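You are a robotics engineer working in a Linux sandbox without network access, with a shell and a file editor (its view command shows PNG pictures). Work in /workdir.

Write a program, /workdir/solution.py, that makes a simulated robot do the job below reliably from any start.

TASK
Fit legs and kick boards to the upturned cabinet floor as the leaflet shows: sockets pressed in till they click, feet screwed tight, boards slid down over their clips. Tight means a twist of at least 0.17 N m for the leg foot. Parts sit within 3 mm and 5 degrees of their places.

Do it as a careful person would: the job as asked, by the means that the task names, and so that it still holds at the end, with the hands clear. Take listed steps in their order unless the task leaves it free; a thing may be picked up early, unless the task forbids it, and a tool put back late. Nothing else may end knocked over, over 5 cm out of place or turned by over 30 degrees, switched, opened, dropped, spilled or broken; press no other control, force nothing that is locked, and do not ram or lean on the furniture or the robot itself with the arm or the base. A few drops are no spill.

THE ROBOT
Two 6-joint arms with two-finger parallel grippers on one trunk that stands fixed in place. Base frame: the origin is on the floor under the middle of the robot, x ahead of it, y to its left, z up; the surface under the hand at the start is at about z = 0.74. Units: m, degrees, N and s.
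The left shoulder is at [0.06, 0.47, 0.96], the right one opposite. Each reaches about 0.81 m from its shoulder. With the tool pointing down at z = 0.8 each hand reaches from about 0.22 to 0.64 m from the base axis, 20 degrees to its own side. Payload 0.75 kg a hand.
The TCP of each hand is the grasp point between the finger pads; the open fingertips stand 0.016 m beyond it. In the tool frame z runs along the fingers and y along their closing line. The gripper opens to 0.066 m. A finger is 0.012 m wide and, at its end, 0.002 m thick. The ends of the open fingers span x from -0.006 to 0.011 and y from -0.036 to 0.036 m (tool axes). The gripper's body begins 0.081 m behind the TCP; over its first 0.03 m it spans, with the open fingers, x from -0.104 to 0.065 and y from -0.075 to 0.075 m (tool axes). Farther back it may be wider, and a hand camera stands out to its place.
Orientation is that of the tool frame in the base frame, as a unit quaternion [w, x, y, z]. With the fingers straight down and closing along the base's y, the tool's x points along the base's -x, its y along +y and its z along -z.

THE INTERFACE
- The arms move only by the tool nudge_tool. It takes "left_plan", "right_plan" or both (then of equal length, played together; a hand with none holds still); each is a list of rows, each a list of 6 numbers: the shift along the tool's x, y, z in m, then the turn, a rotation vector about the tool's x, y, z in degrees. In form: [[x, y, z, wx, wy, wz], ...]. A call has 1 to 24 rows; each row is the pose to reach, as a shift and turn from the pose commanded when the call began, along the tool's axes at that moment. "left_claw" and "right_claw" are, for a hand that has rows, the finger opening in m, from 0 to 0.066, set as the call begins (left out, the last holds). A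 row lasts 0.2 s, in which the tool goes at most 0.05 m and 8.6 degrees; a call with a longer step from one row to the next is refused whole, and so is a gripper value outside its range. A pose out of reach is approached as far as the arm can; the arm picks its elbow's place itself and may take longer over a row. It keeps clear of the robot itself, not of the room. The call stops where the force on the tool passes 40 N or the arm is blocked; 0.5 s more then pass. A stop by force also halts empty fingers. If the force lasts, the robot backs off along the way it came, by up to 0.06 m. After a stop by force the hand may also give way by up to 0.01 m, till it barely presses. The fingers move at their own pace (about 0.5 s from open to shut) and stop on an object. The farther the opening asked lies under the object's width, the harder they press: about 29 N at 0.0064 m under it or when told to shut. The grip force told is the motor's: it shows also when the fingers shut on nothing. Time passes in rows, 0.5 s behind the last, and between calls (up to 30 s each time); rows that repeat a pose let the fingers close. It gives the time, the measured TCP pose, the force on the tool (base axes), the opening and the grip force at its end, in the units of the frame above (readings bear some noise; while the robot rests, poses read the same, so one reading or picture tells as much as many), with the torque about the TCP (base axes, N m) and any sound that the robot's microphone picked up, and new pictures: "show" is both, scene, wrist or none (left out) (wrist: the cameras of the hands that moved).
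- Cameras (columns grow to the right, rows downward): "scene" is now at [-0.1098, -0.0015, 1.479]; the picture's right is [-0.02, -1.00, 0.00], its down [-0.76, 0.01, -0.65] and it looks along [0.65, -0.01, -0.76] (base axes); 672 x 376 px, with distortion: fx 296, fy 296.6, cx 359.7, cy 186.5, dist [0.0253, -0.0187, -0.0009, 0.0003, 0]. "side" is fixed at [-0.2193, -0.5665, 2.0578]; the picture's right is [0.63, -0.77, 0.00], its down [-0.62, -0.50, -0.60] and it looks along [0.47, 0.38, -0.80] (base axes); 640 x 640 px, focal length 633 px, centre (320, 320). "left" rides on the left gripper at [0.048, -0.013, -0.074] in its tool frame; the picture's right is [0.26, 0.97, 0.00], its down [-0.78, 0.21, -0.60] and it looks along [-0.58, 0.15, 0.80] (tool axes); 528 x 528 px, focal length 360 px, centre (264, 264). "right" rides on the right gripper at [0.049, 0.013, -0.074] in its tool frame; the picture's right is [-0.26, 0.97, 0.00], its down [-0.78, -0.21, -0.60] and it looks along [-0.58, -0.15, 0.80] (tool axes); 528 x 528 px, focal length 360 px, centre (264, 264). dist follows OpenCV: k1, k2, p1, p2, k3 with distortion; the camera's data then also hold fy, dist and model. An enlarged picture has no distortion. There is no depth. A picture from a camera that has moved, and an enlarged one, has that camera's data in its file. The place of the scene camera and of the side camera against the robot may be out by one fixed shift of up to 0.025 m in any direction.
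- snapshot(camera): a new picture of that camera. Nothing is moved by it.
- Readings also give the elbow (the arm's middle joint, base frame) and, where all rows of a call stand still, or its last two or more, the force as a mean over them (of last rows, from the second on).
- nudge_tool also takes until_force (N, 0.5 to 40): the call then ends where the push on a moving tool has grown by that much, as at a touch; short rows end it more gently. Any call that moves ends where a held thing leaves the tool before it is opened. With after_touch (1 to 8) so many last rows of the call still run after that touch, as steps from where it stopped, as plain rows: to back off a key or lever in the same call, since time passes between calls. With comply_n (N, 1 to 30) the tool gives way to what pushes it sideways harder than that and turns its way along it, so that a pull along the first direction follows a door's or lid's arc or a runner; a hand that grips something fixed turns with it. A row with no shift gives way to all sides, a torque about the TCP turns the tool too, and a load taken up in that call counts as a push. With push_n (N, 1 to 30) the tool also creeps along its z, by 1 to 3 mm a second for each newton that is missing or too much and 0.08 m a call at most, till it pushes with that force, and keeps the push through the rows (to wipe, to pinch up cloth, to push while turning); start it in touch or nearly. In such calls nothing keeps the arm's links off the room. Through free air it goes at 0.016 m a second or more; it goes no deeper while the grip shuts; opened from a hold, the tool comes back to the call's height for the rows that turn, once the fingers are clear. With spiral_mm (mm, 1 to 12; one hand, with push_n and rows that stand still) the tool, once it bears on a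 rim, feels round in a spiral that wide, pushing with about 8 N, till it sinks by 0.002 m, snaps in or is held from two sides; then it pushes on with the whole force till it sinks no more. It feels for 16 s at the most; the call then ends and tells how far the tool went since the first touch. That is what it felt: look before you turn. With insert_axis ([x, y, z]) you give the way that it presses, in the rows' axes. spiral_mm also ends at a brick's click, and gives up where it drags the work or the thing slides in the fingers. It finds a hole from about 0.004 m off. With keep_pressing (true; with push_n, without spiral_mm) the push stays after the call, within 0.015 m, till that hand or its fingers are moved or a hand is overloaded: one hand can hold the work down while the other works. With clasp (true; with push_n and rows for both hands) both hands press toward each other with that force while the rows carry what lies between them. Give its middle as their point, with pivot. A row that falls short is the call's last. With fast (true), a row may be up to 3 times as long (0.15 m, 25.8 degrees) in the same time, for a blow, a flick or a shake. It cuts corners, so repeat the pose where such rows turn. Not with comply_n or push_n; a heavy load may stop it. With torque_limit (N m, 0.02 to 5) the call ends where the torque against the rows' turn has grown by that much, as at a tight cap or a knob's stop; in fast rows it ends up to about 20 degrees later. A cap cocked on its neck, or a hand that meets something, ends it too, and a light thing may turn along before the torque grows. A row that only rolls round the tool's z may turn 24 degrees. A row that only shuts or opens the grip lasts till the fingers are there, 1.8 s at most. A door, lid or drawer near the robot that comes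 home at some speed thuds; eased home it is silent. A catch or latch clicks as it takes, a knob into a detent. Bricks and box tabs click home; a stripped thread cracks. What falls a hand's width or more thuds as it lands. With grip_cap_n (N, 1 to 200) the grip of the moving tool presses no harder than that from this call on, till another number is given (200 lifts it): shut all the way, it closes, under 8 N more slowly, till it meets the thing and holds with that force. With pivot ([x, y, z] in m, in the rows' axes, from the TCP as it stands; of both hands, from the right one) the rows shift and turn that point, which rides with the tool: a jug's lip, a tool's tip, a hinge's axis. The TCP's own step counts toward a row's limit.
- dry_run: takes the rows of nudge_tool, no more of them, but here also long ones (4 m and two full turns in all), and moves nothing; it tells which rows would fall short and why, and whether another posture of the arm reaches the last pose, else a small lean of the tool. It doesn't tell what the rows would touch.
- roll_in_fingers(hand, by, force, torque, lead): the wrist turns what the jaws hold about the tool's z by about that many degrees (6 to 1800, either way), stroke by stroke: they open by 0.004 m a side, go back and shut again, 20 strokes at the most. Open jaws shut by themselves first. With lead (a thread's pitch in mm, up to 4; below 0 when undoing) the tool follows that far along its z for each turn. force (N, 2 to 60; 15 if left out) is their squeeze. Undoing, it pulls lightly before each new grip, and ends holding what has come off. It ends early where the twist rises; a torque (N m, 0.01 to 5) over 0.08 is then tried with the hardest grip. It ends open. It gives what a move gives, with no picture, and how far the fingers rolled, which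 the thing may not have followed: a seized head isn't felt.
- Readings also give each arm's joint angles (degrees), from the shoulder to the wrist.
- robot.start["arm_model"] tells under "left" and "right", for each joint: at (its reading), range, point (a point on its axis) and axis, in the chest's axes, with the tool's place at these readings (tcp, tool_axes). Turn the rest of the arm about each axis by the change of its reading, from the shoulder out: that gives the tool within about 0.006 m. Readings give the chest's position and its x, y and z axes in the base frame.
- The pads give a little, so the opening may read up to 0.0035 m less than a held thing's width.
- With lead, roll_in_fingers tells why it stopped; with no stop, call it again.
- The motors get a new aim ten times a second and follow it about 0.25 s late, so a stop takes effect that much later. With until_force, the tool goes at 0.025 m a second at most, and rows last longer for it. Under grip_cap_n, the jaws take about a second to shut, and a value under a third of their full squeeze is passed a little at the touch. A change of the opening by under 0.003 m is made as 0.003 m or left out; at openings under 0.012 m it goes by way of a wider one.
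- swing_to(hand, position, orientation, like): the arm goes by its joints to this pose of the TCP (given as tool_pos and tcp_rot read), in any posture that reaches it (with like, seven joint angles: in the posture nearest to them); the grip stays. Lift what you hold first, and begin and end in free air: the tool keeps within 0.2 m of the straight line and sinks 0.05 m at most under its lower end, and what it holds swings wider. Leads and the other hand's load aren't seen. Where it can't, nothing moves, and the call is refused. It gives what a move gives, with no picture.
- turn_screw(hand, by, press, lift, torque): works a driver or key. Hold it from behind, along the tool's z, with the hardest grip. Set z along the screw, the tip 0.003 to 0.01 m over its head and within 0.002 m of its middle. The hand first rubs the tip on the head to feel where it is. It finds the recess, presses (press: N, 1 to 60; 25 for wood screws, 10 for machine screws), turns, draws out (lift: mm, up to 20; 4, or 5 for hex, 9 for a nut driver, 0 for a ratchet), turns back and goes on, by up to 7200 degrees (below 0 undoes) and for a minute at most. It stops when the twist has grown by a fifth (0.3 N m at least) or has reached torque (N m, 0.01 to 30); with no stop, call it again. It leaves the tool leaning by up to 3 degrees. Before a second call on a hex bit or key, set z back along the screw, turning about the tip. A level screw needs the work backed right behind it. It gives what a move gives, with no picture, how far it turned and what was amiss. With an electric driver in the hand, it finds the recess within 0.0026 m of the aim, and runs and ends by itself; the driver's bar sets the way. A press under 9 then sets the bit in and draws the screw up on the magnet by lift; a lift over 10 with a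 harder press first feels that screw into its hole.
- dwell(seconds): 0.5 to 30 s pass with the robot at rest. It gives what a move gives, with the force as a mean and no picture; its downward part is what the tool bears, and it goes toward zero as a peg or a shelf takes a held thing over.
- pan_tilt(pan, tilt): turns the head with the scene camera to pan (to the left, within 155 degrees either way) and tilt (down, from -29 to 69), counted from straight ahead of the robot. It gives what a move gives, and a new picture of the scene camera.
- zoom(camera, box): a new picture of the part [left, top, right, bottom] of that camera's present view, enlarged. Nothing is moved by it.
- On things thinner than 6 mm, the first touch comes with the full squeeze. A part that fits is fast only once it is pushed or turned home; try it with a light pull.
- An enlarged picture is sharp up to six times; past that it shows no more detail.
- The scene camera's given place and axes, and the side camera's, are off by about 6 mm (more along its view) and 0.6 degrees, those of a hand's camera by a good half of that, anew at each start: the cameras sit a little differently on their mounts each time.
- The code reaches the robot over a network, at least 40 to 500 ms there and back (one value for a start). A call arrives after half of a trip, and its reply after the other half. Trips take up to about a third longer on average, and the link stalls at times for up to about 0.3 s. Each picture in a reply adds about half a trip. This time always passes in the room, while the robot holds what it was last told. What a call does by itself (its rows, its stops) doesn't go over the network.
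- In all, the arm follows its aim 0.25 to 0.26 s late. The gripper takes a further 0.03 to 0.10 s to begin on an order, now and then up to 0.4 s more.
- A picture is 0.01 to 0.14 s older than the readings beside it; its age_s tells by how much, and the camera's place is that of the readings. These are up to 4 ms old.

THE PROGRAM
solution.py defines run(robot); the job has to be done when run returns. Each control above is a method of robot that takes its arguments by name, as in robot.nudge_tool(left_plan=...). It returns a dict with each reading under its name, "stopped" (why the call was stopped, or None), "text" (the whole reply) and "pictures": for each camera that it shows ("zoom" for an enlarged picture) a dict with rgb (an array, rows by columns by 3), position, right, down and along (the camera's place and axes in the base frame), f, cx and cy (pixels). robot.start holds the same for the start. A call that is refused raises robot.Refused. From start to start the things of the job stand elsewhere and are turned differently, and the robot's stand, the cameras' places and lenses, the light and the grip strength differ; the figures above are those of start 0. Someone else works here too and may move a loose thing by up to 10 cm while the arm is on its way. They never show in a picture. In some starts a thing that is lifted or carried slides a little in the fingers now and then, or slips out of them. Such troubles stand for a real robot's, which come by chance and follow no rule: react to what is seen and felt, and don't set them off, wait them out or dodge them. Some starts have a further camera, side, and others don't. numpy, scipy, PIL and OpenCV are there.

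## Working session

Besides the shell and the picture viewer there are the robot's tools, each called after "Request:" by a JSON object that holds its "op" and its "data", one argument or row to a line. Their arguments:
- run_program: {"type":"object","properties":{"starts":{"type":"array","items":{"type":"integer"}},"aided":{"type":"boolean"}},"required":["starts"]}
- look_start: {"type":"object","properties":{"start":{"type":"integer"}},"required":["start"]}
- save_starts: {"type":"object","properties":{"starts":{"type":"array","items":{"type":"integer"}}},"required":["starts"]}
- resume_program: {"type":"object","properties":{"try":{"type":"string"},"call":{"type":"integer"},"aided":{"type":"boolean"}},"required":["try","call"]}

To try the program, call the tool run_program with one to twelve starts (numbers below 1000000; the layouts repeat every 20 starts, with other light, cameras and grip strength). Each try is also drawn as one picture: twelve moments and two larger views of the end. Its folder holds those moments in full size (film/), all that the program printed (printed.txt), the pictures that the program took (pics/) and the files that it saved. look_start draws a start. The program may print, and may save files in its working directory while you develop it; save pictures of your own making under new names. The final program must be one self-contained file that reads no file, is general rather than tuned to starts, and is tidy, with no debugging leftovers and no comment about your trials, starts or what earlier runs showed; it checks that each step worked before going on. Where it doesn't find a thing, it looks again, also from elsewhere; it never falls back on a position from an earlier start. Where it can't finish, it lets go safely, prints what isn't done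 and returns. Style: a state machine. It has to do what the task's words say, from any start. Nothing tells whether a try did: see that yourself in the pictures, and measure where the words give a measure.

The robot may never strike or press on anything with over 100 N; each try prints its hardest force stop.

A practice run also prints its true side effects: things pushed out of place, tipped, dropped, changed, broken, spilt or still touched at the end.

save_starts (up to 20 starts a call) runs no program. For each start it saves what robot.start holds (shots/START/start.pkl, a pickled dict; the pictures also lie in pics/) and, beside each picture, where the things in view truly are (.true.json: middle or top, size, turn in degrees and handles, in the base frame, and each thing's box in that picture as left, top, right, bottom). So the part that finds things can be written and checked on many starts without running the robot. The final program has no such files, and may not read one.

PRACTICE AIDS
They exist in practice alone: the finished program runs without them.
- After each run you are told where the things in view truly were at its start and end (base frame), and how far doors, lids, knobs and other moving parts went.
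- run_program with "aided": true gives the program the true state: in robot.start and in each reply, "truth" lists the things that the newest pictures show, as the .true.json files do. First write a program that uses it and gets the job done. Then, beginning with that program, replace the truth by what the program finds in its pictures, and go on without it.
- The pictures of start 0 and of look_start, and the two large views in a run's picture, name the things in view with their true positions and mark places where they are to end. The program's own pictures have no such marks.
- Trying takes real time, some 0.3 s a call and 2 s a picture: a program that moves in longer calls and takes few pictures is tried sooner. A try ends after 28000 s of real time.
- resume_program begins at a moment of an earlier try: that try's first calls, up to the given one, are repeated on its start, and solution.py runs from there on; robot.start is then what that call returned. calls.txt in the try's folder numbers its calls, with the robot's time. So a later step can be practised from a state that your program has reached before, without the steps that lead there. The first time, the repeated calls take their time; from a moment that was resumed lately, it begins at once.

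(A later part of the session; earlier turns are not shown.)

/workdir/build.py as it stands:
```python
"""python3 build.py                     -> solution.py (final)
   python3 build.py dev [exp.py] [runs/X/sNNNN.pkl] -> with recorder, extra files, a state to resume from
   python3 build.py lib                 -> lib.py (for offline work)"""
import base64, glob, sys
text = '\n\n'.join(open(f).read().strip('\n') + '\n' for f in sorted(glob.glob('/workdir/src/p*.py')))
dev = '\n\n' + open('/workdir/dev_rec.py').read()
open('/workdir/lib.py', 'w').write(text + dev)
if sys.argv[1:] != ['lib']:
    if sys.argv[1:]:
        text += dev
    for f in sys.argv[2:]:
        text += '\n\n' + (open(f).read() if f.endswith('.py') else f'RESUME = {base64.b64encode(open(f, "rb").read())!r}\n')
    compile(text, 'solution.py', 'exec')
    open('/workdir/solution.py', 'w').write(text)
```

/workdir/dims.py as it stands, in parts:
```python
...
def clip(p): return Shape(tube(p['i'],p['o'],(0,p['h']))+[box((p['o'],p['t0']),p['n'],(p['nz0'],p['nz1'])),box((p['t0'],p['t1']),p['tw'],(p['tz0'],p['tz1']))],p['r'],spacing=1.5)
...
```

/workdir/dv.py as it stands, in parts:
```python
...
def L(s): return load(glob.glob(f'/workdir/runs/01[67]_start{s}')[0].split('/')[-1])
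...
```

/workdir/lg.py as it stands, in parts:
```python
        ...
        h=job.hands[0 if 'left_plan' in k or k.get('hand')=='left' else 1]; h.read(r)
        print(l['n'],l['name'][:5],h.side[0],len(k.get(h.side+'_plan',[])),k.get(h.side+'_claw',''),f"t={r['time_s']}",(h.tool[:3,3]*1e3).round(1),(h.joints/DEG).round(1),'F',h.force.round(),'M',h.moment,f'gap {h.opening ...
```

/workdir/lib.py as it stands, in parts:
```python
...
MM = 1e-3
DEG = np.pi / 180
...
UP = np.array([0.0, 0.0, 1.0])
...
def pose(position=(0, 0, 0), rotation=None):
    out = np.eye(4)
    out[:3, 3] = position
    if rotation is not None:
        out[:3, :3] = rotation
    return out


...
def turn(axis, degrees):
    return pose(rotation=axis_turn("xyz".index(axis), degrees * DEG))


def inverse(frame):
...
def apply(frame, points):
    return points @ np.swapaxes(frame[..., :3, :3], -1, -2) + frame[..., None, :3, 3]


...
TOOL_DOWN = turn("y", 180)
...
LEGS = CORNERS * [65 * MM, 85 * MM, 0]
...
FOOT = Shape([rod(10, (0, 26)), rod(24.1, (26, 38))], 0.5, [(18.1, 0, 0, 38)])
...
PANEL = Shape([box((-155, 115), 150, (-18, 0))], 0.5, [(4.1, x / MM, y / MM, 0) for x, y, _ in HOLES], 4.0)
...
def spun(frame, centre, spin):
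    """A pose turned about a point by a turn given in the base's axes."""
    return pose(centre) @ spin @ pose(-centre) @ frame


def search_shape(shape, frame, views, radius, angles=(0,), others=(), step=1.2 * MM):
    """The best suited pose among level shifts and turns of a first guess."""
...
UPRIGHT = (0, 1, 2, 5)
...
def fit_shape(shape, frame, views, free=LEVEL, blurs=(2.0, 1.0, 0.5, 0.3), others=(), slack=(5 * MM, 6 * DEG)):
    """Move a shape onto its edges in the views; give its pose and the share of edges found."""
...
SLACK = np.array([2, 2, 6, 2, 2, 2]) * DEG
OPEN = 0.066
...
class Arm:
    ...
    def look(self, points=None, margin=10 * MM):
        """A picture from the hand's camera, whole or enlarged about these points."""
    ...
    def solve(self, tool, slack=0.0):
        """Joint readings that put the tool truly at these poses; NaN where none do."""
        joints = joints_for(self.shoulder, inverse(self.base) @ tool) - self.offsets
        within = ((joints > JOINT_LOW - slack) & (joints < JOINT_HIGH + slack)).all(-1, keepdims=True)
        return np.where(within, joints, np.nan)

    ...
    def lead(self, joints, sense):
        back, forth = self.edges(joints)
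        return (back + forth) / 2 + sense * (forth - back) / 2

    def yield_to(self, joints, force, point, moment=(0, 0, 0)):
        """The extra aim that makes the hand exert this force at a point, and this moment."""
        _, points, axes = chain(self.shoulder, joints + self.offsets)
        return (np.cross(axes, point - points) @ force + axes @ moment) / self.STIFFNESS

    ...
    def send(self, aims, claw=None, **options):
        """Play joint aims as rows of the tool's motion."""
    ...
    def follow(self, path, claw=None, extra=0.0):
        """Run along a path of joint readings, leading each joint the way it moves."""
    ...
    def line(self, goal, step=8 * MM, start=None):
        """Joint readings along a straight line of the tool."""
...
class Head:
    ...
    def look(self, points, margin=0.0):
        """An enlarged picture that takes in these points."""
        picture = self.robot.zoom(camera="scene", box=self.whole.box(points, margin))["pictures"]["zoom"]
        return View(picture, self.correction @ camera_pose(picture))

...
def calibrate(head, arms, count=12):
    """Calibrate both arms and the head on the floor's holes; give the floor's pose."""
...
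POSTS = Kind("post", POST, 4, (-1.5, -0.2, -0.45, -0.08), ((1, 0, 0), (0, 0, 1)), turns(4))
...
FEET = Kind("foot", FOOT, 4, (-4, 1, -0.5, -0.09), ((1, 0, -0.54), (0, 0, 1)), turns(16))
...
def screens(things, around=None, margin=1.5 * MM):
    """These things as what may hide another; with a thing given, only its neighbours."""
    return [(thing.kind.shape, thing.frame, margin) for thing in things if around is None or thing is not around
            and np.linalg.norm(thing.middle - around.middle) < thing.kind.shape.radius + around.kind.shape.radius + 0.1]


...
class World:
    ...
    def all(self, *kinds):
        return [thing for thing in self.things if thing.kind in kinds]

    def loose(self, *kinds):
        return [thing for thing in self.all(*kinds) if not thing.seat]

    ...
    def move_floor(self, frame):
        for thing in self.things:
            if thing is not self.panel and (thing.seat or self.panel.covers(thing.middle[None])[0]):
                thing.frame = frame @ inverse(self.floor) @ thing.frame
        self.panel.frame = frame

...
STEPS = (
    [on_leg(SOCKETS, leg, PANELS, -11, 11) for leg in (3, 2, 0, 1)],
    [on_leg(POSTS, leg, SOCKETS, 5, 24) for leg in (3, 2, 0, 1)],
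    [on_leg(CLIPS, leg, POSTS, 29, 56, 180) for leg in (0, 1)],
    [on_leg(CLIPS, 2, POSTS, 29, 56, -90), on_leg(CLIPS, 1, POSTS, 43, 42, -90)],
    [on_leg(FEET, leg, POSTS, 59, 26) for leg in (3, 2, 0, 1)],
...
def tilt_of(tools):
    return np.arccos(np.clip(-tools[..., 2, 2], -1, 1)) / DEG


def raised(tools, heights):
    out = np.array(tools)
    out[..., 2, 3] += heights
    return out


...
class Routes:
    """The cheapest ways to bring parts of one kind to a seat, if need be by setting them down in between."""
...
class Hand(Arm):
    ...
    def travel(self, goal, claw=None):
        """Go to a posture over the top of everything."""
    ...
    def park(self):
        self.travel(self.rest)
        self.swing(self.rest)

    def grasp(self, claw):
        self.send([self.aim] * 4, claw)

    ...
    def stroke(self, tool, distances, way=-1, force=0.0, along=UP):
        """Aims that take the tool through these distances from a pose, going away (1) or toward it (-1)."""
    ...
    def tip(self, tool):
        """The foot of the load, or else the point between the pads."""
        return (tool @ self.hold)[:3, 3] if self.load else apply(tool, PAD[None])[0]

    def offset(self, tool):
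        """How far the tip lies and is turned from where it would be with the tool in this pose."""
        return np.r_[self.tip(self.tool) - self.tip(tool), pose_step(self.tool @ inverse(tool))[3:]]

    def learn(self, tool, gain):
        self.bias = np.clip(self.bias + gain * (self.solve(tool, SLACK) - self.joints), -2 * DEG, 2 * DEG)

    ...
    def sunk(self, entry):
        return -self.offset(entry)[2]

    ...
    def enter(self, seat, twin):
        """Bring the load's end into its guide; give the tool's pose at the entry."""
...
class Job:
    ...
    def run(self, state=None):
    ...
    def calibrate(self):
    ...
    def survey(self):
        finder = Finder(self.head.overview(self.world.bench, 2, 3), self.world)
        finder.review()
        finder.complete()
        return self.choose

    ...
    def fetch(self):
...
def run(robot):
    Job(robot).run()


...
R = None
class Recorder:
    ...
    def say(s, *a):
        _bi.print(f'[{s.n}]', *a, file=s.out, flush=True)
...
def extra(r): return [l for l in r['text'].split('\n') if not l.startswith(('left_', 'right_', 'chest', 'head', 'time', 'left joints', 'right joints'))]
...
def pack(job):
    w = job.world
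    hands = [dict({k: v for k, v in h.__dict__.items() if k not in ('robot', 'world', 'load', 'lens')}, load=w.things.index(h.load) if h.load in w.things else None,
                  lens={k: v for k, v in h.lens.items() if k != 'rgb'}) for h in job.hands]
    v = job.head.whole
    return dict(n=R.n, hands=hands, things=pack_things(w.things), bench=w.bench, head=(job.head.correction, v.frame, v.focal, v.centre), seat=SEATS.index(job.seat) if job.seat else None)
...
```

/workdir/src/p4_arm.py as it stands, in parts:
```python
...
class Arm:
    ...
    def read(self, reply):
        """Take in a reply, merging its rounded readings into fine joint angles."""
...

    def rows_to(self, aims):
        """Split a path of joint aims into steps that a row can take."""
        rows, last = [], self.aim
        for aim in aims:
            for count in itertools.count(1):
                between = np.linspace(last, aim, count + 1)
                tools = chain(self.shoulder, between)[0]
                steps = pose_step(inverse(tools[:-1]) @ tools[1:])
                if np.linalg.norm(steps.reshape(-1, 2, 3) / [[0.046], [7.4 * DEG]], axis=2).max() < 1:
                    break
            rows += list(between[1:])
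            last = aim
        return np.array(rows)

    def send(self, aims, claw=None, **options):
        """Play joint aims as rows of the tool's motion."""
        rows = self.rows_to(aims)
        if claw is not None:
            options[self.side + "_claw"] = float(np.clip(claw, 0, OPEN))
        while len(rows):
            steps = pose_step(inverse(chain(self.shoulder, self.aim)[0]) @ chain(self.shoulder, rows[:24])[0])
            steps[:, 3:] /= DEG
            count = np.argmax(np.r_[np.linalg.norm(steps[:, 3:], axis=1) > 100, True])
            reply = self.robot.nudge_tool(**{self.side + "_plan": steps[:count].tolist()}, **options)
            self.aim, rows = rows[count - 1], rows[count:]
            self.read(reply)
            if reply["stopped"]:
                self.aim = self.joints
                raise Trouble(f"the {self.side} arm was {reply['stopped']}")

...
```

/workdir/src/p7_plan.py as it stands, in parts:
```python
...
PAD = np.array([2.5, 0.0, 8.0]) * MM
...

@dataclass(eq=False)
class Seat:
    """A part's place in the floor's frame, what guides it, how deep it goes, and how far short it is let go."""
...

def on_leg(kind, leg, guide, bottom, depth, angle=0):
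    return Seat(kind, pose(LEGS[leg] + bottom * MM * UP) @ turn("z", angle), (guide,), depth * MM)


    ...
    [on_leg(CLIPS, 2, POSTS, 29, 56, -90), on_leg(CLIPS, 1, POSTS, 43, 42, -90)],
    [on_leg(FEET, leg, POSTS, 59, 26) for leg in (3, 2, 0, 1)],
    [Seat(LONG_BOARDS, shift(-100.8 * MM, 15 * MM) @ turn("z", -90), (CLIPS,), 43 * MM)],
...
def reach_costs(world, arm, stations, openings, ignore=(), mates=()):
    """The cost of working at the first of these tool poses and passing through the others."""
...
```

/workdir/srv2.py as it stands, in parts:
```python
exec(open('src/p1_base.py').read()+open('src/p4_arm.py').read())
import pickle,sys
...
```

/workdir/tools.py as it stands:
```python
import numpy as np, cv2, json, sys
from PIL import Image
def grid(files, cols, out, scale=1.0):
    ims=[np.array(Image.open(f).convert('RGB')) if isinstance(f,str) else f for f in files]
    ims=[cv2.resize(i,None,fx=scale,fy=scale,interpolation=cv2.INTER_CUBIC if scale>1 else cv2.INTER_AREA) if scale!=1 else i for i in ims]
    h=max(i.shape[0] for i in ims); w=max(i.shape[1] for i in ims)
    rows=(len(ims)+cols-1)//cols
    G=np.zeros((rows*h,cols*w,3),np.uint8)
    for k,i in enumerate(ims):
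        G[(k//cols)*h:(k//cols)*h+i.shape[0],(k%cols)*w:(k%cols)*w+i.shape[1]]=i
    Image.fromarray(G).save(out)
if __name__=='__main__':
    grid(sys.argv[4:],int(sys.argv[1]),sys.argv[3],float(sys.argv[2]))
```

View /workdir/runs/023_start0/film.png

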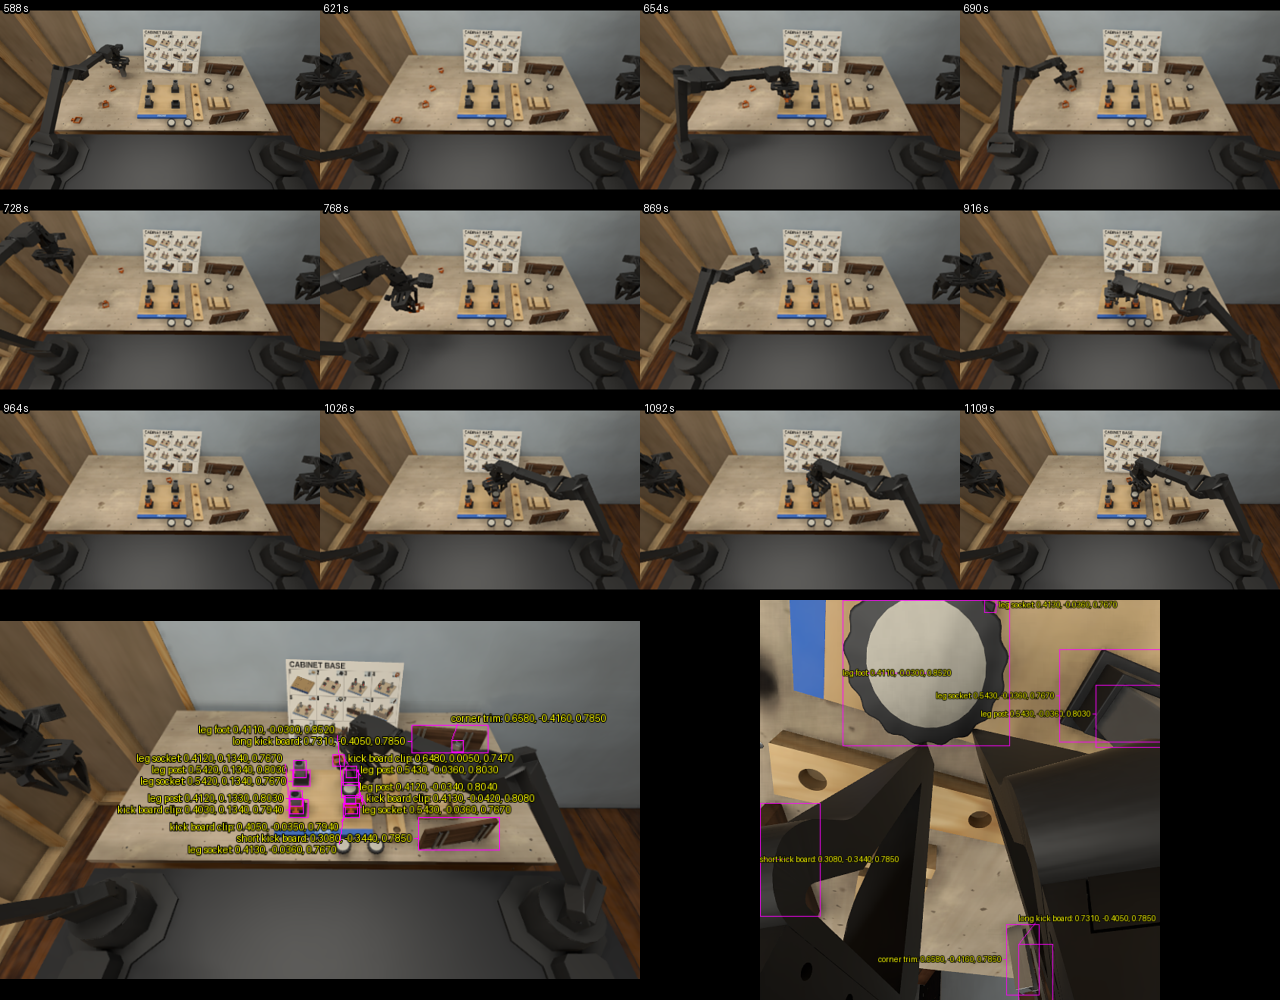

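View /workdir/tmp/s.jpg

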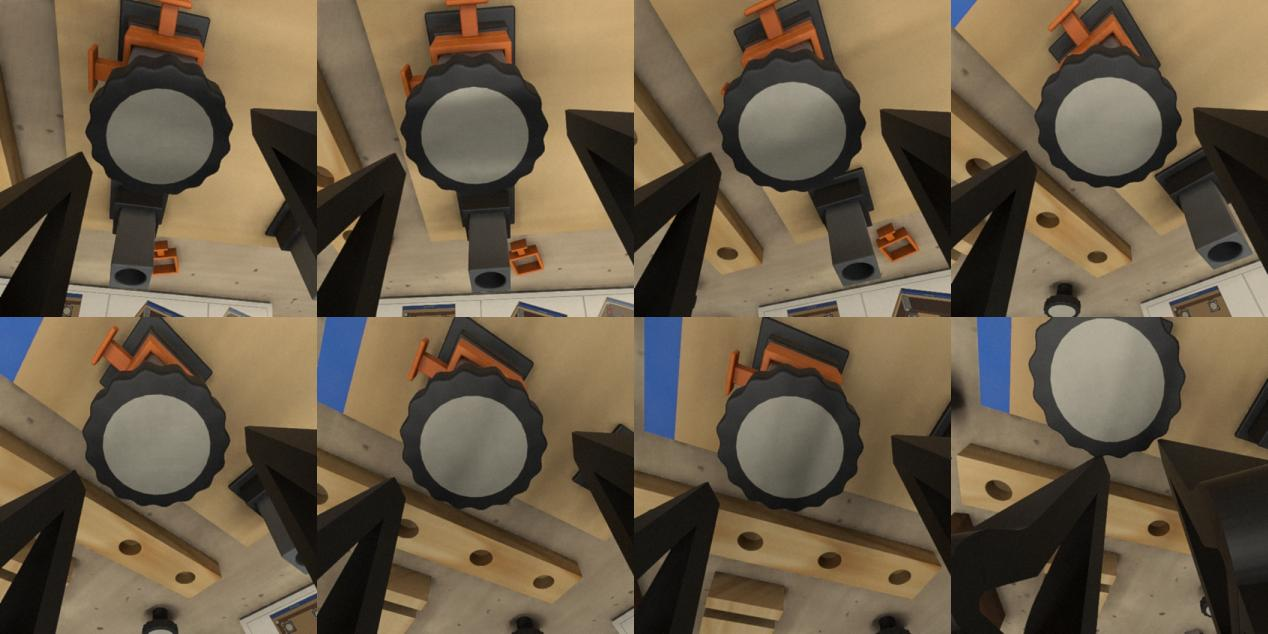

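```bash
cd /workdir
cat > exp16.py <<'E'
def sweep(h, tool, centre, angles, force=0.0, torque=0.0, sink=0.0):
    tools = np.array([raised(spun(tool, centre, turn("z", a)), -sink) for a in angles])
    joints = h.solve(tools, SLACK); rates = np.gradient(joints, axis=0)
    return [j + h.lead(j, np.sign(r) * (abs(r) > .05 * DEG)) + h.bias + h.yield_to(j, -force * UP, centre, -torque * UP) for j, r in zip(joints, rates)]
def main(robot, job):
    job.seat = seat = STEPS[4][3]
    w = job.world
    job.routes = r = Routes(w, job.hands, seat)
    picks = [p for t in w.loose(FEET) for p in r.picks(t) if tilt_of(t.frame @ p.grip) < 1 and r.extra[p.index] < 1 and p.arm.side == 'right']
    job.pick = p = min(picks, key=lambda p: p.cost + r.values[1, p.index]); h = p.arm
    job.fetch()
    home = w.floor @ seat.frame
    j6 = h.solve(home @ r.twins @ inverse(h.hold))[:, 5] / DEG
    entry = h.enter(seat, r.twins[np.nanargmin(abs(j6 + 120))])
    h.send(h.stroke(entry, [-10 * MM] * 3))
    centre = h.tip(entry); base = h.tool; R.stroke = None
    _pk.dump(pack(job), open(f's{R.n:04d}.pkl', 'wb'))
    def note(tag): R.say(tag, (h.offset(entry) * np.repeat([1e3, 1 / DEG], 3)).round(1), 'lag', ((h.aim - h.joints) / DEG).round(1), 'F', h.force.round(), 'M', h.moment, f'gap {h.opening * 1e3:.1f}')
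    for k in range(9):
        for a in (0, 80, 160):
            z = h.sunk(entry)
            aims = sweep(h, entry, centre, -np.linspace(a, a + 80, 13), sink=z + 1.5 * MM, force=1)
            h.send(aims + aims[-1:]); note(f'{k} {a + 80}')
            if (h.aim - h.joints)[5] > 3 * DEG: break
        else: a = None
        z = h.sunk(entry)
        v = job.head.look(w.panel.corners, 10 * MM); cv2.imwrite(f'h{k}.png', v.rgb[..., ::-1])
        if a is not None: break
        h.send(sweep(h, entry, centre, [-240, -240.1], sink=z)[:1] * 3, OPEN)
        aims = sweep(h, entry, centre, -np.linspace(240, 0, 13), sink=z)
        h.send(aims + aims[-1:]); note('   back')
        v = h.look(apply(entry @ h.hold, FOOT.corners), 30 * MM); cv2.imwrite(f'w{k}.png', v.rgb[..., ::-1])
        h.grasp(0)
    h.grasp(OPEN); h.load = None
    h.follow(h.line(raised(h.tool, 0.04)))
E
python3 build.py dev exp16.py runs/022_start0/s0484.pkl
```

```text
(no output)
```

Request:
{"op": "resume_program", "data": {
  "try": "022_start0",
  "call": 484
}}

```text
start 0: the program ran to its end; ended at 1108 s after 64 calls; force stops 0; side effects: none; picture: runs/024_start0/film.png
truly, at the start (base frame, m): leg post middle [0.671, 0.342, 0.78], turned -5.0 degrees; leg post middle [0.285, 0.141, 0.78], turned -83.0 degrees; leg post middle [0.472, 0.499, 0.78], turned 76.0 degrees; leg post middle [0.61, 0.279, 0.78], turned -123.0 degrees; kick board clip middle [0.569, 0.416, 0.747], turned 128.0 degrees; kick board clip middle [0.427, 0.42, 0.747], turned 111.0 degrees; kick board clip middle [0.307, 0.559, 0.747], turned 176.0 degrees; kick board clip middle [0.756, 0.391, 0.747], turned -66.0 degrees; long kick board middle [0.731, -0.405, 0.785], turned 83.0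 degrees; short kick board middle [0.308, -0.344, 0.785], turned 101.0 degrees; corner trim middle [0.658, -0.416, 0.785], turned -128.0 degrees; leg socket middle [0.335, 0.252, 0.76], turned -94.0 degrees; leg socket middle [0.309, 0.366, 0.76], turned -83.0 degrees; leg socket middle [0.671, 0.05, 0.76], turned -35.0 degrees; leg socket middle [0.501, 0.255, 0.76], turned -158.0 degrees; leg foot middle [0.563, -0.42, 0.759], turned -98.0 degrees
truly, at the end (base frame, m): leg post middle [0.417, -0.027, 0.805], turned -90.0 degrees; leg post middle [0.545, -0.031, 0.803], turned -180.0 degrees; leg post middle [0.414, 0.139, 0.803], turned 90.0 degrees; leg post middle [0.545, 0.139, 0.803], turned -90.0 degrees; kick board clip middle [0.409, -0.027, 0.797], turned -90.0 degrees; kick board clip middle [0.648, 0.005, 0.747], turned -73.0 degrees; kick board clip middle [0.406, 0.139, 0.794], turned -89.0 degrees; kick board clip middle [0.417, -0.034, 0.811], turned 0.0 degrees; long kick board middle [0.731, -0.405, 0.785], turned 83.0 degrees; short kick board middle [0.308, -0.344, 0.785], turned 101.0 degrees; corner trim middle [0.658, -0.416, 0.785], turned -128.0 degrees; leg socket middle [0.545, -0.031, 0.767], turned -180.0 degrees; leg socket middle [0.545, 0.139, 0.767], turned -90.0 degrees; leg socket middle [0.416, -0.03, 0.77], turned 0.0 degrees; leg socket middle [0.415, 0.139, 0.767], turned -90.0 degrees; leg foot middle [0.418, -0.023, 0.844], turned -59.0 degrees
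lution.py", line 1882, in call
    r = real(*a, **k)
  File "solution.py", line 689, in send
    raise Trouble(f"the {self.side} arm was {reply['stopped']}")
<run_path>.Trouble: the right arm was stopped in row 3 (right hand): the held thing left the tool; the commanded pose is now the measured one
```

```bash
cd /workdir; cat runs/024_start0/o.txt | cut -c1-200
```

```text
[486]   seen [ 0.1  -1.13  0.    0.86] 0.83 0.38 0.71
[487]     free [-0.9  1.6 -0.4 -0.1 -0.   0.3] [0. 0. 1.]
[488]     free [-0.8 -0.  -0.6  0.1  0.4 -0.2] [-4. -1.  2.]
[491]   in hand [-0.09 -0.17 -0.99 -0.21  1.47  4.52] gap 47.2 0.62
[494]   in hand [-0.31  0.55  3.35 -1.05 -0.35 -5.28] gap 47.0 0.62
[494]   entry [ 0.46  1.33 -1.44  0.56] 0.77 tilt 2 [  52.   46.   52.   -0.   80. -107.]
[495]     to 0.0 F0: [-1.8  0.5  0.7 -0.   0.2  0.4] [0. 1. 2.]
[496]     to 0.0 F0: [ 0.3  1.1  4.8  0.2 -0.3 -0.2] [1. 0. 1.]
[497]     to -5.5 F1: [-0.  -1.2 -7.  -0.2 -0.  -0.3] [-0. -0.  3.]
[498]     to -10.0 F0: [ 0.1 -1.  -7.1 -0.2 -0.1 -0.2] [-0.  0.  6.]
[499] 0 80 [ -1.4  -0.9  -7.9  -0.4  -0.1 -80.3] lag [-0.2 -0.5 -1.1 -0.2 -0.2  0.1] F [-3. -3.  0.] M [-0.09  0.22  0.05] gap 47.0
[500] 0 160 [  -1.3    0.9   -8.4   -0.2   -0.3 -160. ] lag [-0.3 -0.8 -0.5 -0.1 -0.3  0.4] F [-3. -3. -1.] M [0.08 0.01 0.09] gap 47.0
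[501] 0 240 [  0.1   0.2  -9.1   0.   -0.1 119.9] lag [-0.4 -2.2 -0.2 -0.   0.3  0.4] F [ 4.  6. -2.] M [ 0.17 -0.16  0.08] gap 47.0
[506]    back [ 1.7  0.1 -7.8  0.1  0.1 -0.4] lag [-0.2 -0.8 -0.6  0.1 -0.  -0.3] F [-0.  0.  1.] M [ 0.    0.03 -0.05] gap 66.1
[509] 1 80 [  1.2  -1.6  -8.5  -0.4  -0.2 -80.3] lag [-0.  -0.8 -0.5 -0.1 -0.5  0.3] F [-5. -6.  0.] M [-0.01  0.09  0.04] gap 47.7
[510] 1 160 [  -0.8   -1.6   -9.1   -0.6   -0.7 -159.9] lag [-0.1 -0.7 -0.6 -0.1 -0.6  0.7] F [-6. -8.  1.] M [-0.24  0.11  0.11] gap 47.7
[511] 1 240 [ -2.1  -0.1  -8.6   0.1   0.3 120.1] lag [-0.5 -2.1 -0.2 -0.  -0.2  0.4] F [ 2.  4. -2.] M [-0.04 -0.01  0.09] gap 47.7
[516]    back [ 0.8  0.1 -7.   0.1 -0.1 -0.2] lag [-0.3 -0.5 -1.1  0.2  0.4 -0.2] F [-3. -3. -0.] M [-0.06  0.   -0.08] gap 65.7
[519] 2 80 [  0.6  -1.   -7.3  -0.3  -0.2 -80. ] lag [-0.1 -0.7 -0.6 -0.1 -0.4  0.5] F [-5. -5. -1.] M [0.03 0.07 0.08] gap 47.3
[520] 2 160 [  -0.1   -0.6   -7.9   -0.2   -0.5 -160. ] lag [-0.2 -0.8 -0.6 -0.  -0.4  0.5] F [-5. -6.  0.] M [-0.06  0.06  0.11] gap 47.3
[521] 2 240 [ -1.1  -1.   -8.4  -0.1   0.1 120.1] lag [-0.4 -1.9 -0.7  0.1  0.4  0.6] F [ 2.  4. -1.] M [-0.01  0.    0.09] gap 47.3
[526]    back [ 1.9 -0.7 -7.  -0.  -0.1 -0.2] lag [-0.2 -0.6 -0.9  0.3  0.2 -0.2] F [-2. -2.  0.] M [-0.04 -0.03 -0.07] gap 66.1
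[529] 3 80 [  0.1  -1.4  -7.5  -0.4   0.  -80.1] lag [-0.  -0.6 -0.8 -0.3 -0.3  0.6] F [-6. -7.  0.] M [-0.03  0.1   0.07] gap 47.0
[530] 3 160 [  -0.5   -0.3   -8.    -0.4   -0.2 -160.1] lag [-0.1 -0.7 -0.7 -0.3 -0.3  0.4] F [-5. -5.  1.] M [-0.03  0.01  0.1 ] gap 47.0
[531] 3 240 [ -0.9  -0.3  -8.8   0.1   0.1 119.6] lag [-0.4 -2.1 -0.3 -0.1  0.1  0.1] F [5. 7. 0.] M [0.01 0.08 0.1 ] gap 47.0
[536]    back [ 1.5  1.1 -7.5  0.2 -0.1 -0.6] lag [-0.3 -0.8 -0.7  0.1  0.2 -0.6] F [-1. -1. -1.] M [-0.05 -0.02 -0.04] gap 66.1
[539] 4 80 [  1.   -1.4  -7.9  -0.2  -0.2 -80.2] lag [-0.  -0.6 -0.8 -0.1 -0.1  0.4] F [-4. -5.  0.] M [0.09 0.05 0.12] gap 47.5
[540] 4 160 [  -0.    -1.9   -8.5    0.    -0.4 -160.1] lag [-0.1 -0.3 -1.5  0.1  0.2  0.4] F [-3. -5.  1.] M [-0.08  0.06  0.09] gap 47.5
[541] 4 240 [ -1.7  -0.6  -9.1   0.2   0.3 120.1] lag [-0.4 -2.1 -0.3 -0.1 -0.   0.6] F [ 3.  6. -0.] M [-0.02  0.05  0.11] gap 47.5
[546]    back [ 0.8 -0.2 -6.9  0.  -0.1 -0.3] lag [-0.3 -0.5 -1.1  0.3  0.2 -0.4] F [-2. -3.  0.] M [-0.02  0.01 -0.03] gap 65.5
[548]    !! nudge_tool None stopped in row 3 (right hand): the held thing left the tool; the commanded pose is now the measured one
[548] Traceback (most recent call last):
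  File "solution.py", line 1942, in run
    try: main(robot, job)
         ~~~~^^^^^^^^^^^^
  File "solution.py", line 1979, in main
    h.grasp(0)
    ~~~~~~~^^^
  File "solution.py", line 1504, in grasp
    self.send([self.aim] * 4, claw)
    ~~~~~~~~~^^^^^^^^^^^^^^^^^^^^^^
  File "solution.py", line 1882, in call
    r = real(*a, **k)
  File "solution.py", line 689, in send
    raise Trouble(f"the {self.side} arm was {reply['stopped']}")
<run_path>.Trouble: the right arm was stopped in row 3 (right hand): the held thing left the tool; the commanded pose is now the measured one

[548] END t=1108 real=294/291
```

```bash
cd /workdir
python3 -c "
from tools import grid
import glob,cv2
ims=[cv2.resize(cv2.imread(f),(376,376)) for f in sorted(glob.glob('runs/024_start0/w?.png'))]+[cv2.imread(f)[:,148:524] for f in sorted(glob.glob('runs/024_start0/h?.png'))]
cv2.imwrite('tmp/s.jpg',cv2.vconcat([cv2.hconcat(ims[:5]),cv2.hconcat(ims[5:10])]))"
python3 - <<'E'
from dv import *
for s in range(20):
    c=L(s)[1]; f=c['floor']; legs=apply(f,LEGS)
    print(s,(f[:2,3]*1e3).round(),[int(1e3*min(np.hypot(p[0]-a['shoulder'][0],p[1]-a['shoulder'][1]) for a in c['arms'])) for p in legs])
E
```

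```text
0 [477.  47.] [488, 557, 647, 589]
1 [478. 100.] [454, 576, 663, 561]
2 [ 480. -100.] [577, 455, 562, 664]
3 [ 576. -159.] [602, 503, 621, 703]
4 [526.   1.] [555, 556, 656, 654]
5 [484.  99.] [458, 580, 668, 566]
6 [480.  50.] [488, 561, 651, 589]
7 [479.  -1.] [523, 522, 617, 618]
8 [534.   5.] [558, 565, 666, 658]
9 [478.  -1.] [523, 521, 616, 618]
10 [481.   3.] [522, 526, 621, 617]
11 [480. -97.] [579, 457, 564, 667]
12 [ 481. -103.] [575, 453, 560, 663]
13 [479. -48.] [559, 488, 590, 648]
14 [ 480. -103.] [575, 452, 560, 662]
15 [473. -97.] [575, 452, 558, 662]
16 [477. 104.] [449, 572, 659, 556]
17 [474. -99.] [574, 451, 557, 661]
18 [524.  44.] [525, 585, 680, 630]
19 [ 482. -102.] [576, 455, 563, 665]
```

View /workdir/tmp/s.jpg

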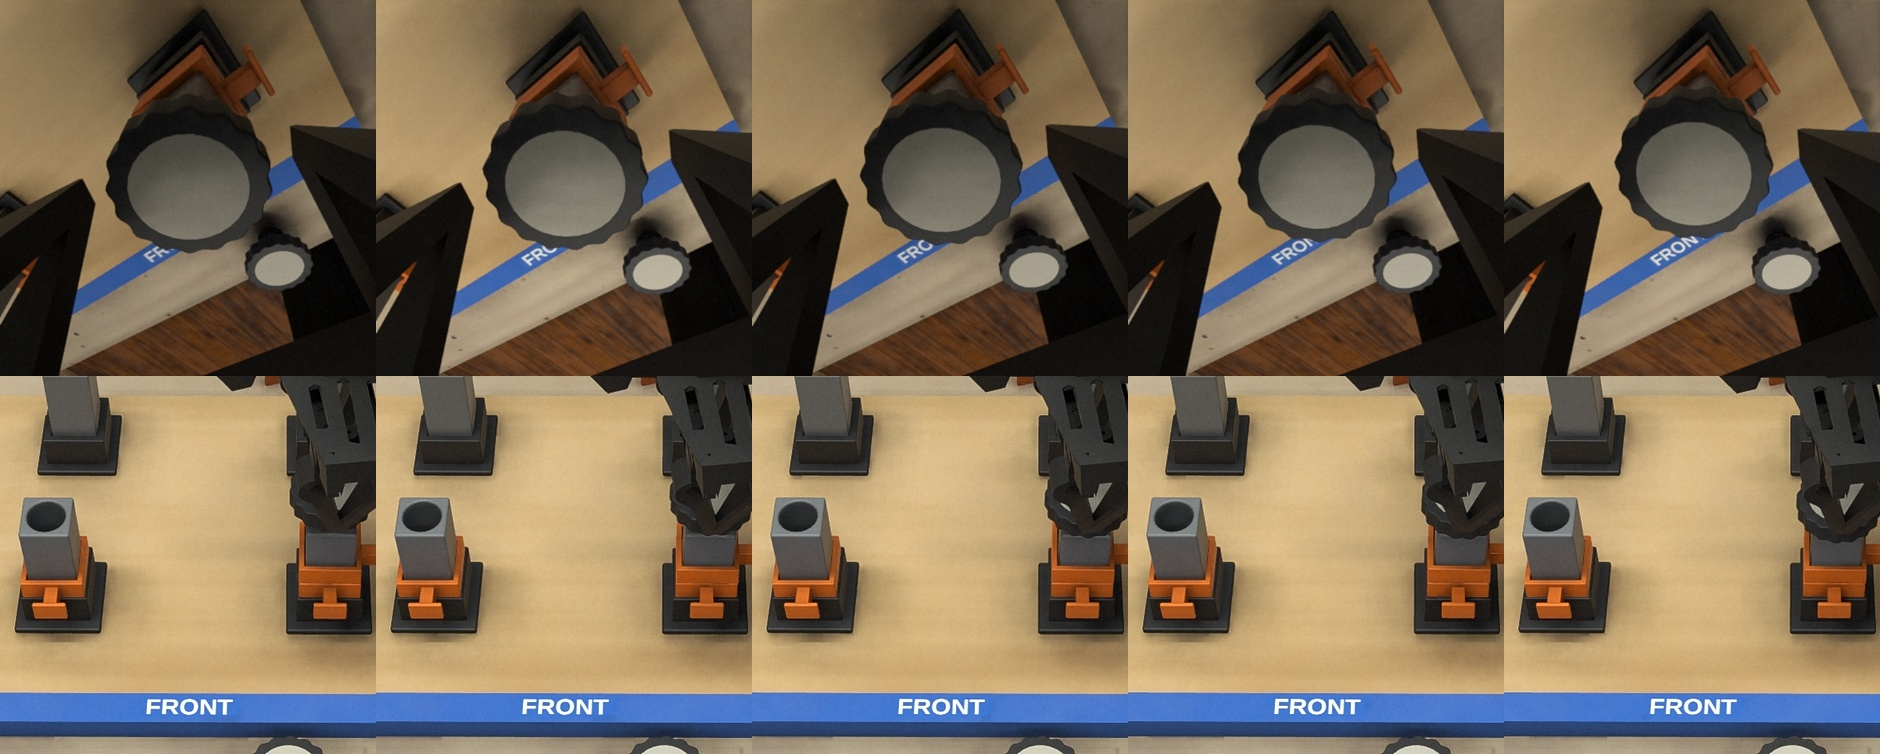

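```bash
cd /workdir && python3 - <<'E'
p='src/p7_plan.py'; s=open(p).read()
s=s.replace("[on_leg(FEET, leg, POSTS, 59, 26) for leg in (3, 2, 0, 1)]","[on_leg(FEET, leg, POSTS, 59, 26, short=16) for leg in (3, 2, 0, 1)]")
s=s.replace("def on_leg(kind, leg, guide, bottom, depth, angle=0):","def on_leg(kind, leg, guide, bottom, depth, angle=0, short=0):")
s=s.replace("(guide,), depth * MM)\n","(guide,), depth * MM, short * MM)\n")
s=s.replace('''@dataclass
class Pick:''','''def about_wheel(tilt, angles):
    """Tool poses that pinch a wheel at the origin from these sides."""
    return np.array([turn("z", angle) @ turn("y", tilt) @ TOOL_DOWN @ pose(-PAD + 3 * MM * UP) for angle in angles])


def free_turn(world, arm, tools, ignore):
    """For each pose in a sequence, through how many of the next ones the open hand can go on."""
    fine = reach_costs(world, arm, [tools], OPEN, ignore) - (tilt_of(tools) / 45) ** 2 < 2.2
    fine[1:] &= abs(np.diff(np.nan_to_num(arm.solve(tools)), axis=0)).max(1) < 25 * DEG
    stops = np.r_[np.flatnonzero(~fine), len(tools)]
    return stops[np.searchsorted(stops, np.arange(len(tools)))] - np.arange(len(tools))


def best_sweep(world, arm, foot):
    """The longest clockwise sweep of the hand about a foot's wheel, as poses about the origin."""
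    options = []
    for tilt in range(-55, 56, 5):
        tools = about_wheel(tilt, np.arange(360, -360, -5))
        runs = free_turn(world, arm, pose(wheel_of(foot.frame)) @ tools, [foot])
        options.append((runs.max() - abs(tilt) / 8, tools[runs.argmax():][:runs.max()]))
    return max(options, key=lambda option: option[0])[1]


def wheel_of(frame):
    return apply(frame, 32 * MM * UP[None])[0]


@dataclass
class Pick:''')
open(p,'w').write(s)
p='src/p4_arm.py'; s=open(p).read()
s=s.replace('''    def rows_to(self, aims):''','''    def rows_to(self, aims, pace):''').replace("axis=2).max() < 1:\n                    break\n            rows","axis=2).max() < pace:\n                    break\n            rows")
s=s.replace("rows = self.rows_to(aims)",'rows = self.rows_to(aims, 3 if options.get("fast") else 1)')
open(p,'w').write(s)
E
cat > exp17.py <<'E'
PITCH = 3 * MM
def sweep(h, tools, force=0.0):
    joints = h.solve(tools, SLACK); rates = np.gradient(joints, axis=0) if len(joints) > 1 else 0 * joints
    return [j + h.lead(j, np.clip(r / (0.6 * DEG), -1, 1)) + h.bias + h.yield_to(j, -force * UP, apply(t, PAD[None])[0]) for j, r, t in zip(joints, rates, tools)]
def main(robot, job):
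    job.calibrate(); job.survey(); w = job.world
    leg = 1 if abs(w.floor[1, 3] - .05) < .02 else 3
    for k in (0, 1, 4):
        seat = next(s for s in STEPS[k] if np.allclose(s.frame[:2, 3], LEGS[leg][:2]))
        job.open_seats = lambda: [s for s in [seat] if s not in [t.seat for t in w.things]]
        job.run(job.choose)
    foot = next(t for t in w.all(FEET) if t.seat); foot.frame = raised(foot.frame, seat.short)
    _pk.dump(pack(job), open(f'foot{R.n:04d}.pkl', 'wb'))
    arcs = [best_sweep(w, h, foot) for h in job.hands]
    h, arc = max(zip(job.hands, arcs), key=lambda p: len(p[1]))
    R.say('sweep', h.side, len(arc) * 5, tilt_of(arc[0]), (h.solve(pose(wheel_of(foot.frame)) @ arc[[0, len(arc) // 2, -1]]) / DEG).round())
    home = wheel_of(w.floor @ seat.frame); centre = wheel_of(foot.frame); h.bias = np.zeros(6)
    def note(tag, goal): R.say(tag, (h.offset(goal) * np.repeat([1e3, 1 / DEG], 3)).round(1), 'lag', ((h.aim - h.joints - h.lead(h.joints, 0)) / DEG).round(1), 'F', h.force.round(), 'M', h.moment, f'gap {h.opening * 1e3:.1f}', R.log[-1]['reply'][h.side + '_grasp_force'])
    def floor():
        view = job.head.look(w.panel.corners, 10 * MM); others = screens(w.things, w.panel)
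        frame = search_shape(PANEL, w.floor, [view], 12 * MM, np.arange(-10, 11), others)[0]
        w.move_floor(fit_shape(PANEL, frame, [view], others=others)[0])
    h.travel(h.solve(raised(pose(centre) @ arc[0], 0.03)), OPEN)
    h.send(h.stroke(pose(centre) @ arc[0], np.array([20, 12, 6, 3, 0, 0]) * MM))
    total = 0; last = 1; caps = [4, 6, 9, 13, 20]
    for k in range(45):
        view = h.look(foot.corners, 15 * MM)
        frame = search_shape(FOOT, foot.frame, [view], 8 * MM, (0,))[0]
        foot.frame, share = fit_shape(FOOT, frame, [view], UPRIGHT, (1.5, .8, .5, .3))
        home = wheel_of(w.floor @ seat.frame); seen = wheel_of(foot.frame)
        R.say(f'stroke {k} total {total}', (seen - home) * 1e3, f'{share:.2f}')
        centre = np.r_[home[:2], max(seen[2] + MM, home[2])]
        near = seen[2] - home[2] < 1.0 * MM + len(arc) * 5 / 360 * PITCH
        if total > 1500 and abs(seen[2] - last) < .3 * len(arc) * 5 / 360 * PITCH and len(caps) > 1: caps.pop(0)
        last = seen[2]
        tools = raised(pose(centre) @ arc, -np.arange(len(arc)) * 5 / 360 * PITCH)
        tools = tools[::3 if tilt_of(arc[0]) < 1 else 1]
        if caps[0] > 4: tools = tools[:3 if tilt_of(arc[0]) < 1 else 7]
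        aims = sweep(h, tools, 1.0 if k < 2 else 0)
        h.send(aims[:1] * 6 + aims + aims[-1:], 0, grip_cap_n=caps[0], fast=bool(tilt_of(arc[0]) < 1)); note(f'   turned cap {caps[0]}', tools[-1]); total += len(arc) * 5 - 5
        aims = sweep(h, tools[::-1][::1 if tilt_of(arc[0]) < 1 else 2]) + sweep(h, tools[:1])
        h.send([h.aim] * 3 + aims, OPEN, fast=True); note('   back', tools[0])
        h.learn(tools[0], 0.3)
        if near or k % 4 == 0: floor()
        if len(caps) == 1: break
    h.follow(h.line(raised(h.tool, 0.04))); h.park(); floor()
E
python3 build.py dev exp17.py
```

```text
(no output)
```

Request:
{"op": "run_program", "data": {
  "starts": [0,2,3]
}}

```text
start 0: the program ran to its end; ended at 264 s after 135 calls; force stops 0; side effects: leg foot is still touched; picture: runs/025_start0/film.png
truly, at the start (base frame, m): leg post middle [0.671, 0.342, 0.78], turned -5.0 degrees; leg post middle [0.285, 0.141, 0.78], turned -83.0 degrees; leg post middle [0.472, 0.499, 0.78], turned 76.0 degrees; leg post middle [0.61, 0.279, 0.78], turned -123.0 degrees; kick board clip middle [0.569, 0.416, 0.747], turned 128.0 degrees; kick board clip middle [0.427, 0.42, 0.747], turned 111.0 degrees; kick board clip middle [0.307, 0.559, 0.747], turned 176.0 degrees; kick board clip middle [0.756, 0.391, 0.747], turned -66.0 degrees; long kick board middle [0.731, -0.405, 0.785], turned 83.0 degrees; short kick board middle [0.308, -0.344, 0.785], turned 101.0 degrees; corner trim middle [0.658, -0.416, 0.785], turned -128.0 degrees; leg socket middle [0.335, 0.252, 0.76], turned -94.0 degrees; leg socket middle [0.309, 0.366, 0.76], turned -83.0 degrees; leg socket middle [0.671, 0.05, 0.76], turned -35.0 degrees; leg socket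 middle [0.501, 0.255, 0.76], turned -158.0 degrees; leg foot middle [0.563, -0.42, 0.759], turned -98.0 degrees
truly, at the end (base frame, m): leg post middle [0.414, -0.033, 0.803], turned -90.0 degrees; leg post middle [0.285, 0.141, 0.78], turned -83.0 degrees; leg post middle [0.472, 0.499, 0.78], turned 76.0 degrees; leg post middle [0.61, 0.279, 0.78], turned -123.0 degrees; kick board clip middle [0.569, 0.416, 0.747], turned 128.0 degrees; kick board clip middle [0.427, 0.42, 0.747], turned 111.0 degrees; kick board clip middle [0.307, 0.559, 0.747], turned 176.0 degrees; kick board clip middle [0.756, 0.391, 0.747], turned -66.0 degrees; long kick board middle [0.731, -0.405, 0.785], turned 83.0 degrees; short kick board middle [0.308, -0.344, 0.785], turned 101.0 degrees; corner trim middle [0.658, -0.416, 0.785], turned -128.0 degrees; leg socket middle [0.335, 0.252, 0.76], turned -94.0 degrees; leg socket middle [0.309, 0.366, 0.76], turned -83.0 degrees; leg socket middle [0.671, 0.05, 0.76], turned -35.0 degrees; leg socket middle [0.414, -0.033, 0.767], turned 180.0 degrees; leg foot middle [0.414, -0.032, 0.852], turned -55.0 degrees
Setback: the foot stuck on its way down
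Traceback (most recent call last):
  File "solution.py", line 1969, in run
    try: main(robot, job)
         ~~~~^^^^^^^^^^^^
  File "solution.py", line 1985, in main
    foot = next(t for t in w.all(FEET) if t.seat); foot.frame = raised(foot.frame, seat.short)
StopIteration

start 2: the program ran to its end; ended at 197 s after 104 calls; force stops 0; side effects: leg socket is still touched; leg post is still touched; picture: runs/025_start2/film.png
truly, at the start (base frame, m): leg post middle [0.566, 0.293, 0.78], turned -144.0 degrees; leg post middle [0.677, 0.041, 0.78], turned -9.0 degrees; leg post middle [0.343, 0.234, 0.78], turned -97.0 degrees; leg post middle [0.511, 0.104, 0.78], turned 125.0 degrees; kick board clip middle [0.446, 0.272, 0.747], turned -16.0 degrees; kick board clip middle [0.317, 0.309, 0.747], turned 89.0 degrees; kick board clip middle [0.316, 0.419, 0.747], turned -22.0 degrees; kick board clip middle [0.69, 0.379, 0.747], turned 179.0 degrees; long kick board middle [0.428, -0.439, 0.793], turned -5.0 degrees; short kick board middle [0.421, -0.515, 0.793], turned -5.0 degrees; corner trim middle [0.656, -0.375, 0.785], turned -168.0 degrees; leg socket middle [0.335, 0.142, 0.76], turned 154.0 degrees; leg socket middle [0.411, 0.377, 0.76], turned 122.0 degrees; leg socket middle [0.623, 0.199, 0.76], turned -137.0 degrees; leg socket middle [0.434, 0.175, 0.76], turned 80.0 degrees; leg foot middle [0.298, -0.374, 0.759], turned -87.0 degrees
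truly, at the end (base frame, m): leg post middle [0.566, 0.293, 0.78], turned -144.0 degrees; leg post middle [0.677, 0.041, 0.78], turned -9.0 degrees; leg post middle [0.342, 0.235, 0.811], turned -97.0 degrees; leg post middle [0.511, 0.104, 0.78], turned 125.0 degrees; kick board clip middle [0.446, 0.272, 0.747], turned -16.0 degrees; kick board clip middle [0.317, 0.309, 0.747], turned 89.0 degrees; kick board clip middle [0.316, 0.419, 0.747], turned -22.0 degrees; kick board clip middle [0.69, 0.379, 0.747], turned 179.0 degrees; long kick board middle [0.428, -0.439, 0.793], turned -5.0 degrees; short kick board middle [0.421, -0.515, 0.793], turned -5.0 degrees; corner trim middle [0.656, -0.375, 0.785], turned -168.0 degrees; leg socket middle [0.538, -0.018, 0.767], turned 90.0 degrees; leg socket middle [0.411, 0.377, 0.76], turned 122.0 degrees; leg socket middle [0.623, 0.199, 0.76], turned -137.0 degrees; leg socket middle [0.434, 0.175, 0.76], turned 80.0 degrees; leg foot middle [0.298, -0.374, 0.759], turned -87.0 degrees
Setback: the socket stuck on its way down
^^^
  File "solution.py", line 1734, in enter
    entry = self.survey_seat(seat, twin)
  File "solution.py", line 1909, in call
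    r = real(*a, **k)
  File "solution.py", line 1675, in survey_seat
    guide = self.guides(seat)[0]
            ~~~~~~~~~~~~~~~~~^^^
IndexError: list index out of range

start 3: the program ran to its end; ended at 211 s after 92 calls; force stops 0; side effects: leg post is still touched; picture: runs/025_start3/film.png
truly, at the start (base frame, m): leg post middle [0.392, -0.084, 0.78], turned 85.0 degrees; leg post middle [0.472, 0.386, 0.78], turned 7.0 degrees; leg post middle [0.472, 0.098, 0.78], turned 1.0 degrees; leg post middle [0.621, 0.049, 0.78], turned -93.0 degrees; kick board clip middle [0.65, 0.304, 0.747], turned -63.0 degrees; kick board clip middle [0.511, 0.32, 0.747], turned -113.0 degrees; kick board clip middle [0.689, 0.231, 0.747], turned -107.0 degrees; kick board clip middle [0.671, 0.114, 0.747], turned 106.0 degrees; long kick board middle [0.505, -0.45, 0.793], turned 8.0 degrees; short kick board middle [0.516, -0.525, 0.793], turned 8.0 degrees; corner trim middle [0.722, -0.606, 0.785], turned -146.0 degrees; leg socket middle [0.381, -0.204, 0.76], turned -11.0 degrees; leg socket middle [0.415, 0.218, 0.76], turned 21.0 degrees; leg socket middle [0.548, 0.053, 0.76], turned -9.0 degrees; leg socket middle [0.547, 0.216, 0.76], turned 60.0 degrees; leg foot middle [0.373, -0.352, 0.759], turned 140.0 degrees
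truly, at the end (base frame, m): leg post middle [0.391, -0.085, 0.817], turned 86.0 degrees; leg post middle [0.472, 0.386, 0.78], turned 7.0 degrees; leg post middle [0.472, 0.098, 0.78], turned 1.0 degrees; leg post middle [0.621, 0.049, 0.78], turned -93.0 degrees; kick board clip middle [0.65, 0.304, 0.747], turned -63.0 degrees; kick board clip middle [0.511, 0.32, 0.747], turned -113.0 degrees; kick board clip middle [0.689, 0.231, 0.747], turned -107.0 degrees; kick board clip middle [0.671, 0.114, 0.747], turned 106.0 degrees; long kick board middle [0.505, -0.45, 0.793], turned 8.0 degrees; short kick board middle [0.516, -0.525, 0.793], turned 8.0 degrees; corner trim middle [0.722, -0.606, 0.785], turned -146.0 degrees; leg socket middle [0.639, -0.068, 0.768], turned 0.0 degrees; leg socket middle [0.415, 0.218, 0.76], turned 21.0 degrees; leg socket middle [0.548, 0.053, 0.76], turned -9.0 degrees; leg socket middle [0.547, 0.216, 0.76], turned 60.0 degrees; leg foot middle [0.373, -0.352, 0.759], turned 140.0 degrees
Setback: the socket stuck on its way down
^^^
  File "solution.py", line 1734, in enter
    entry = self.survey_seat(seat, twin)
  File "solution.py", line 1909, in call
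    r = real(*a, **k)
  File "solution.py", line 1675, in survey_seat
    guide = self.guides(seat)[0]
            ~~~~~~~~~~~~~~~~~^^^
IndexError: list index out of range
```

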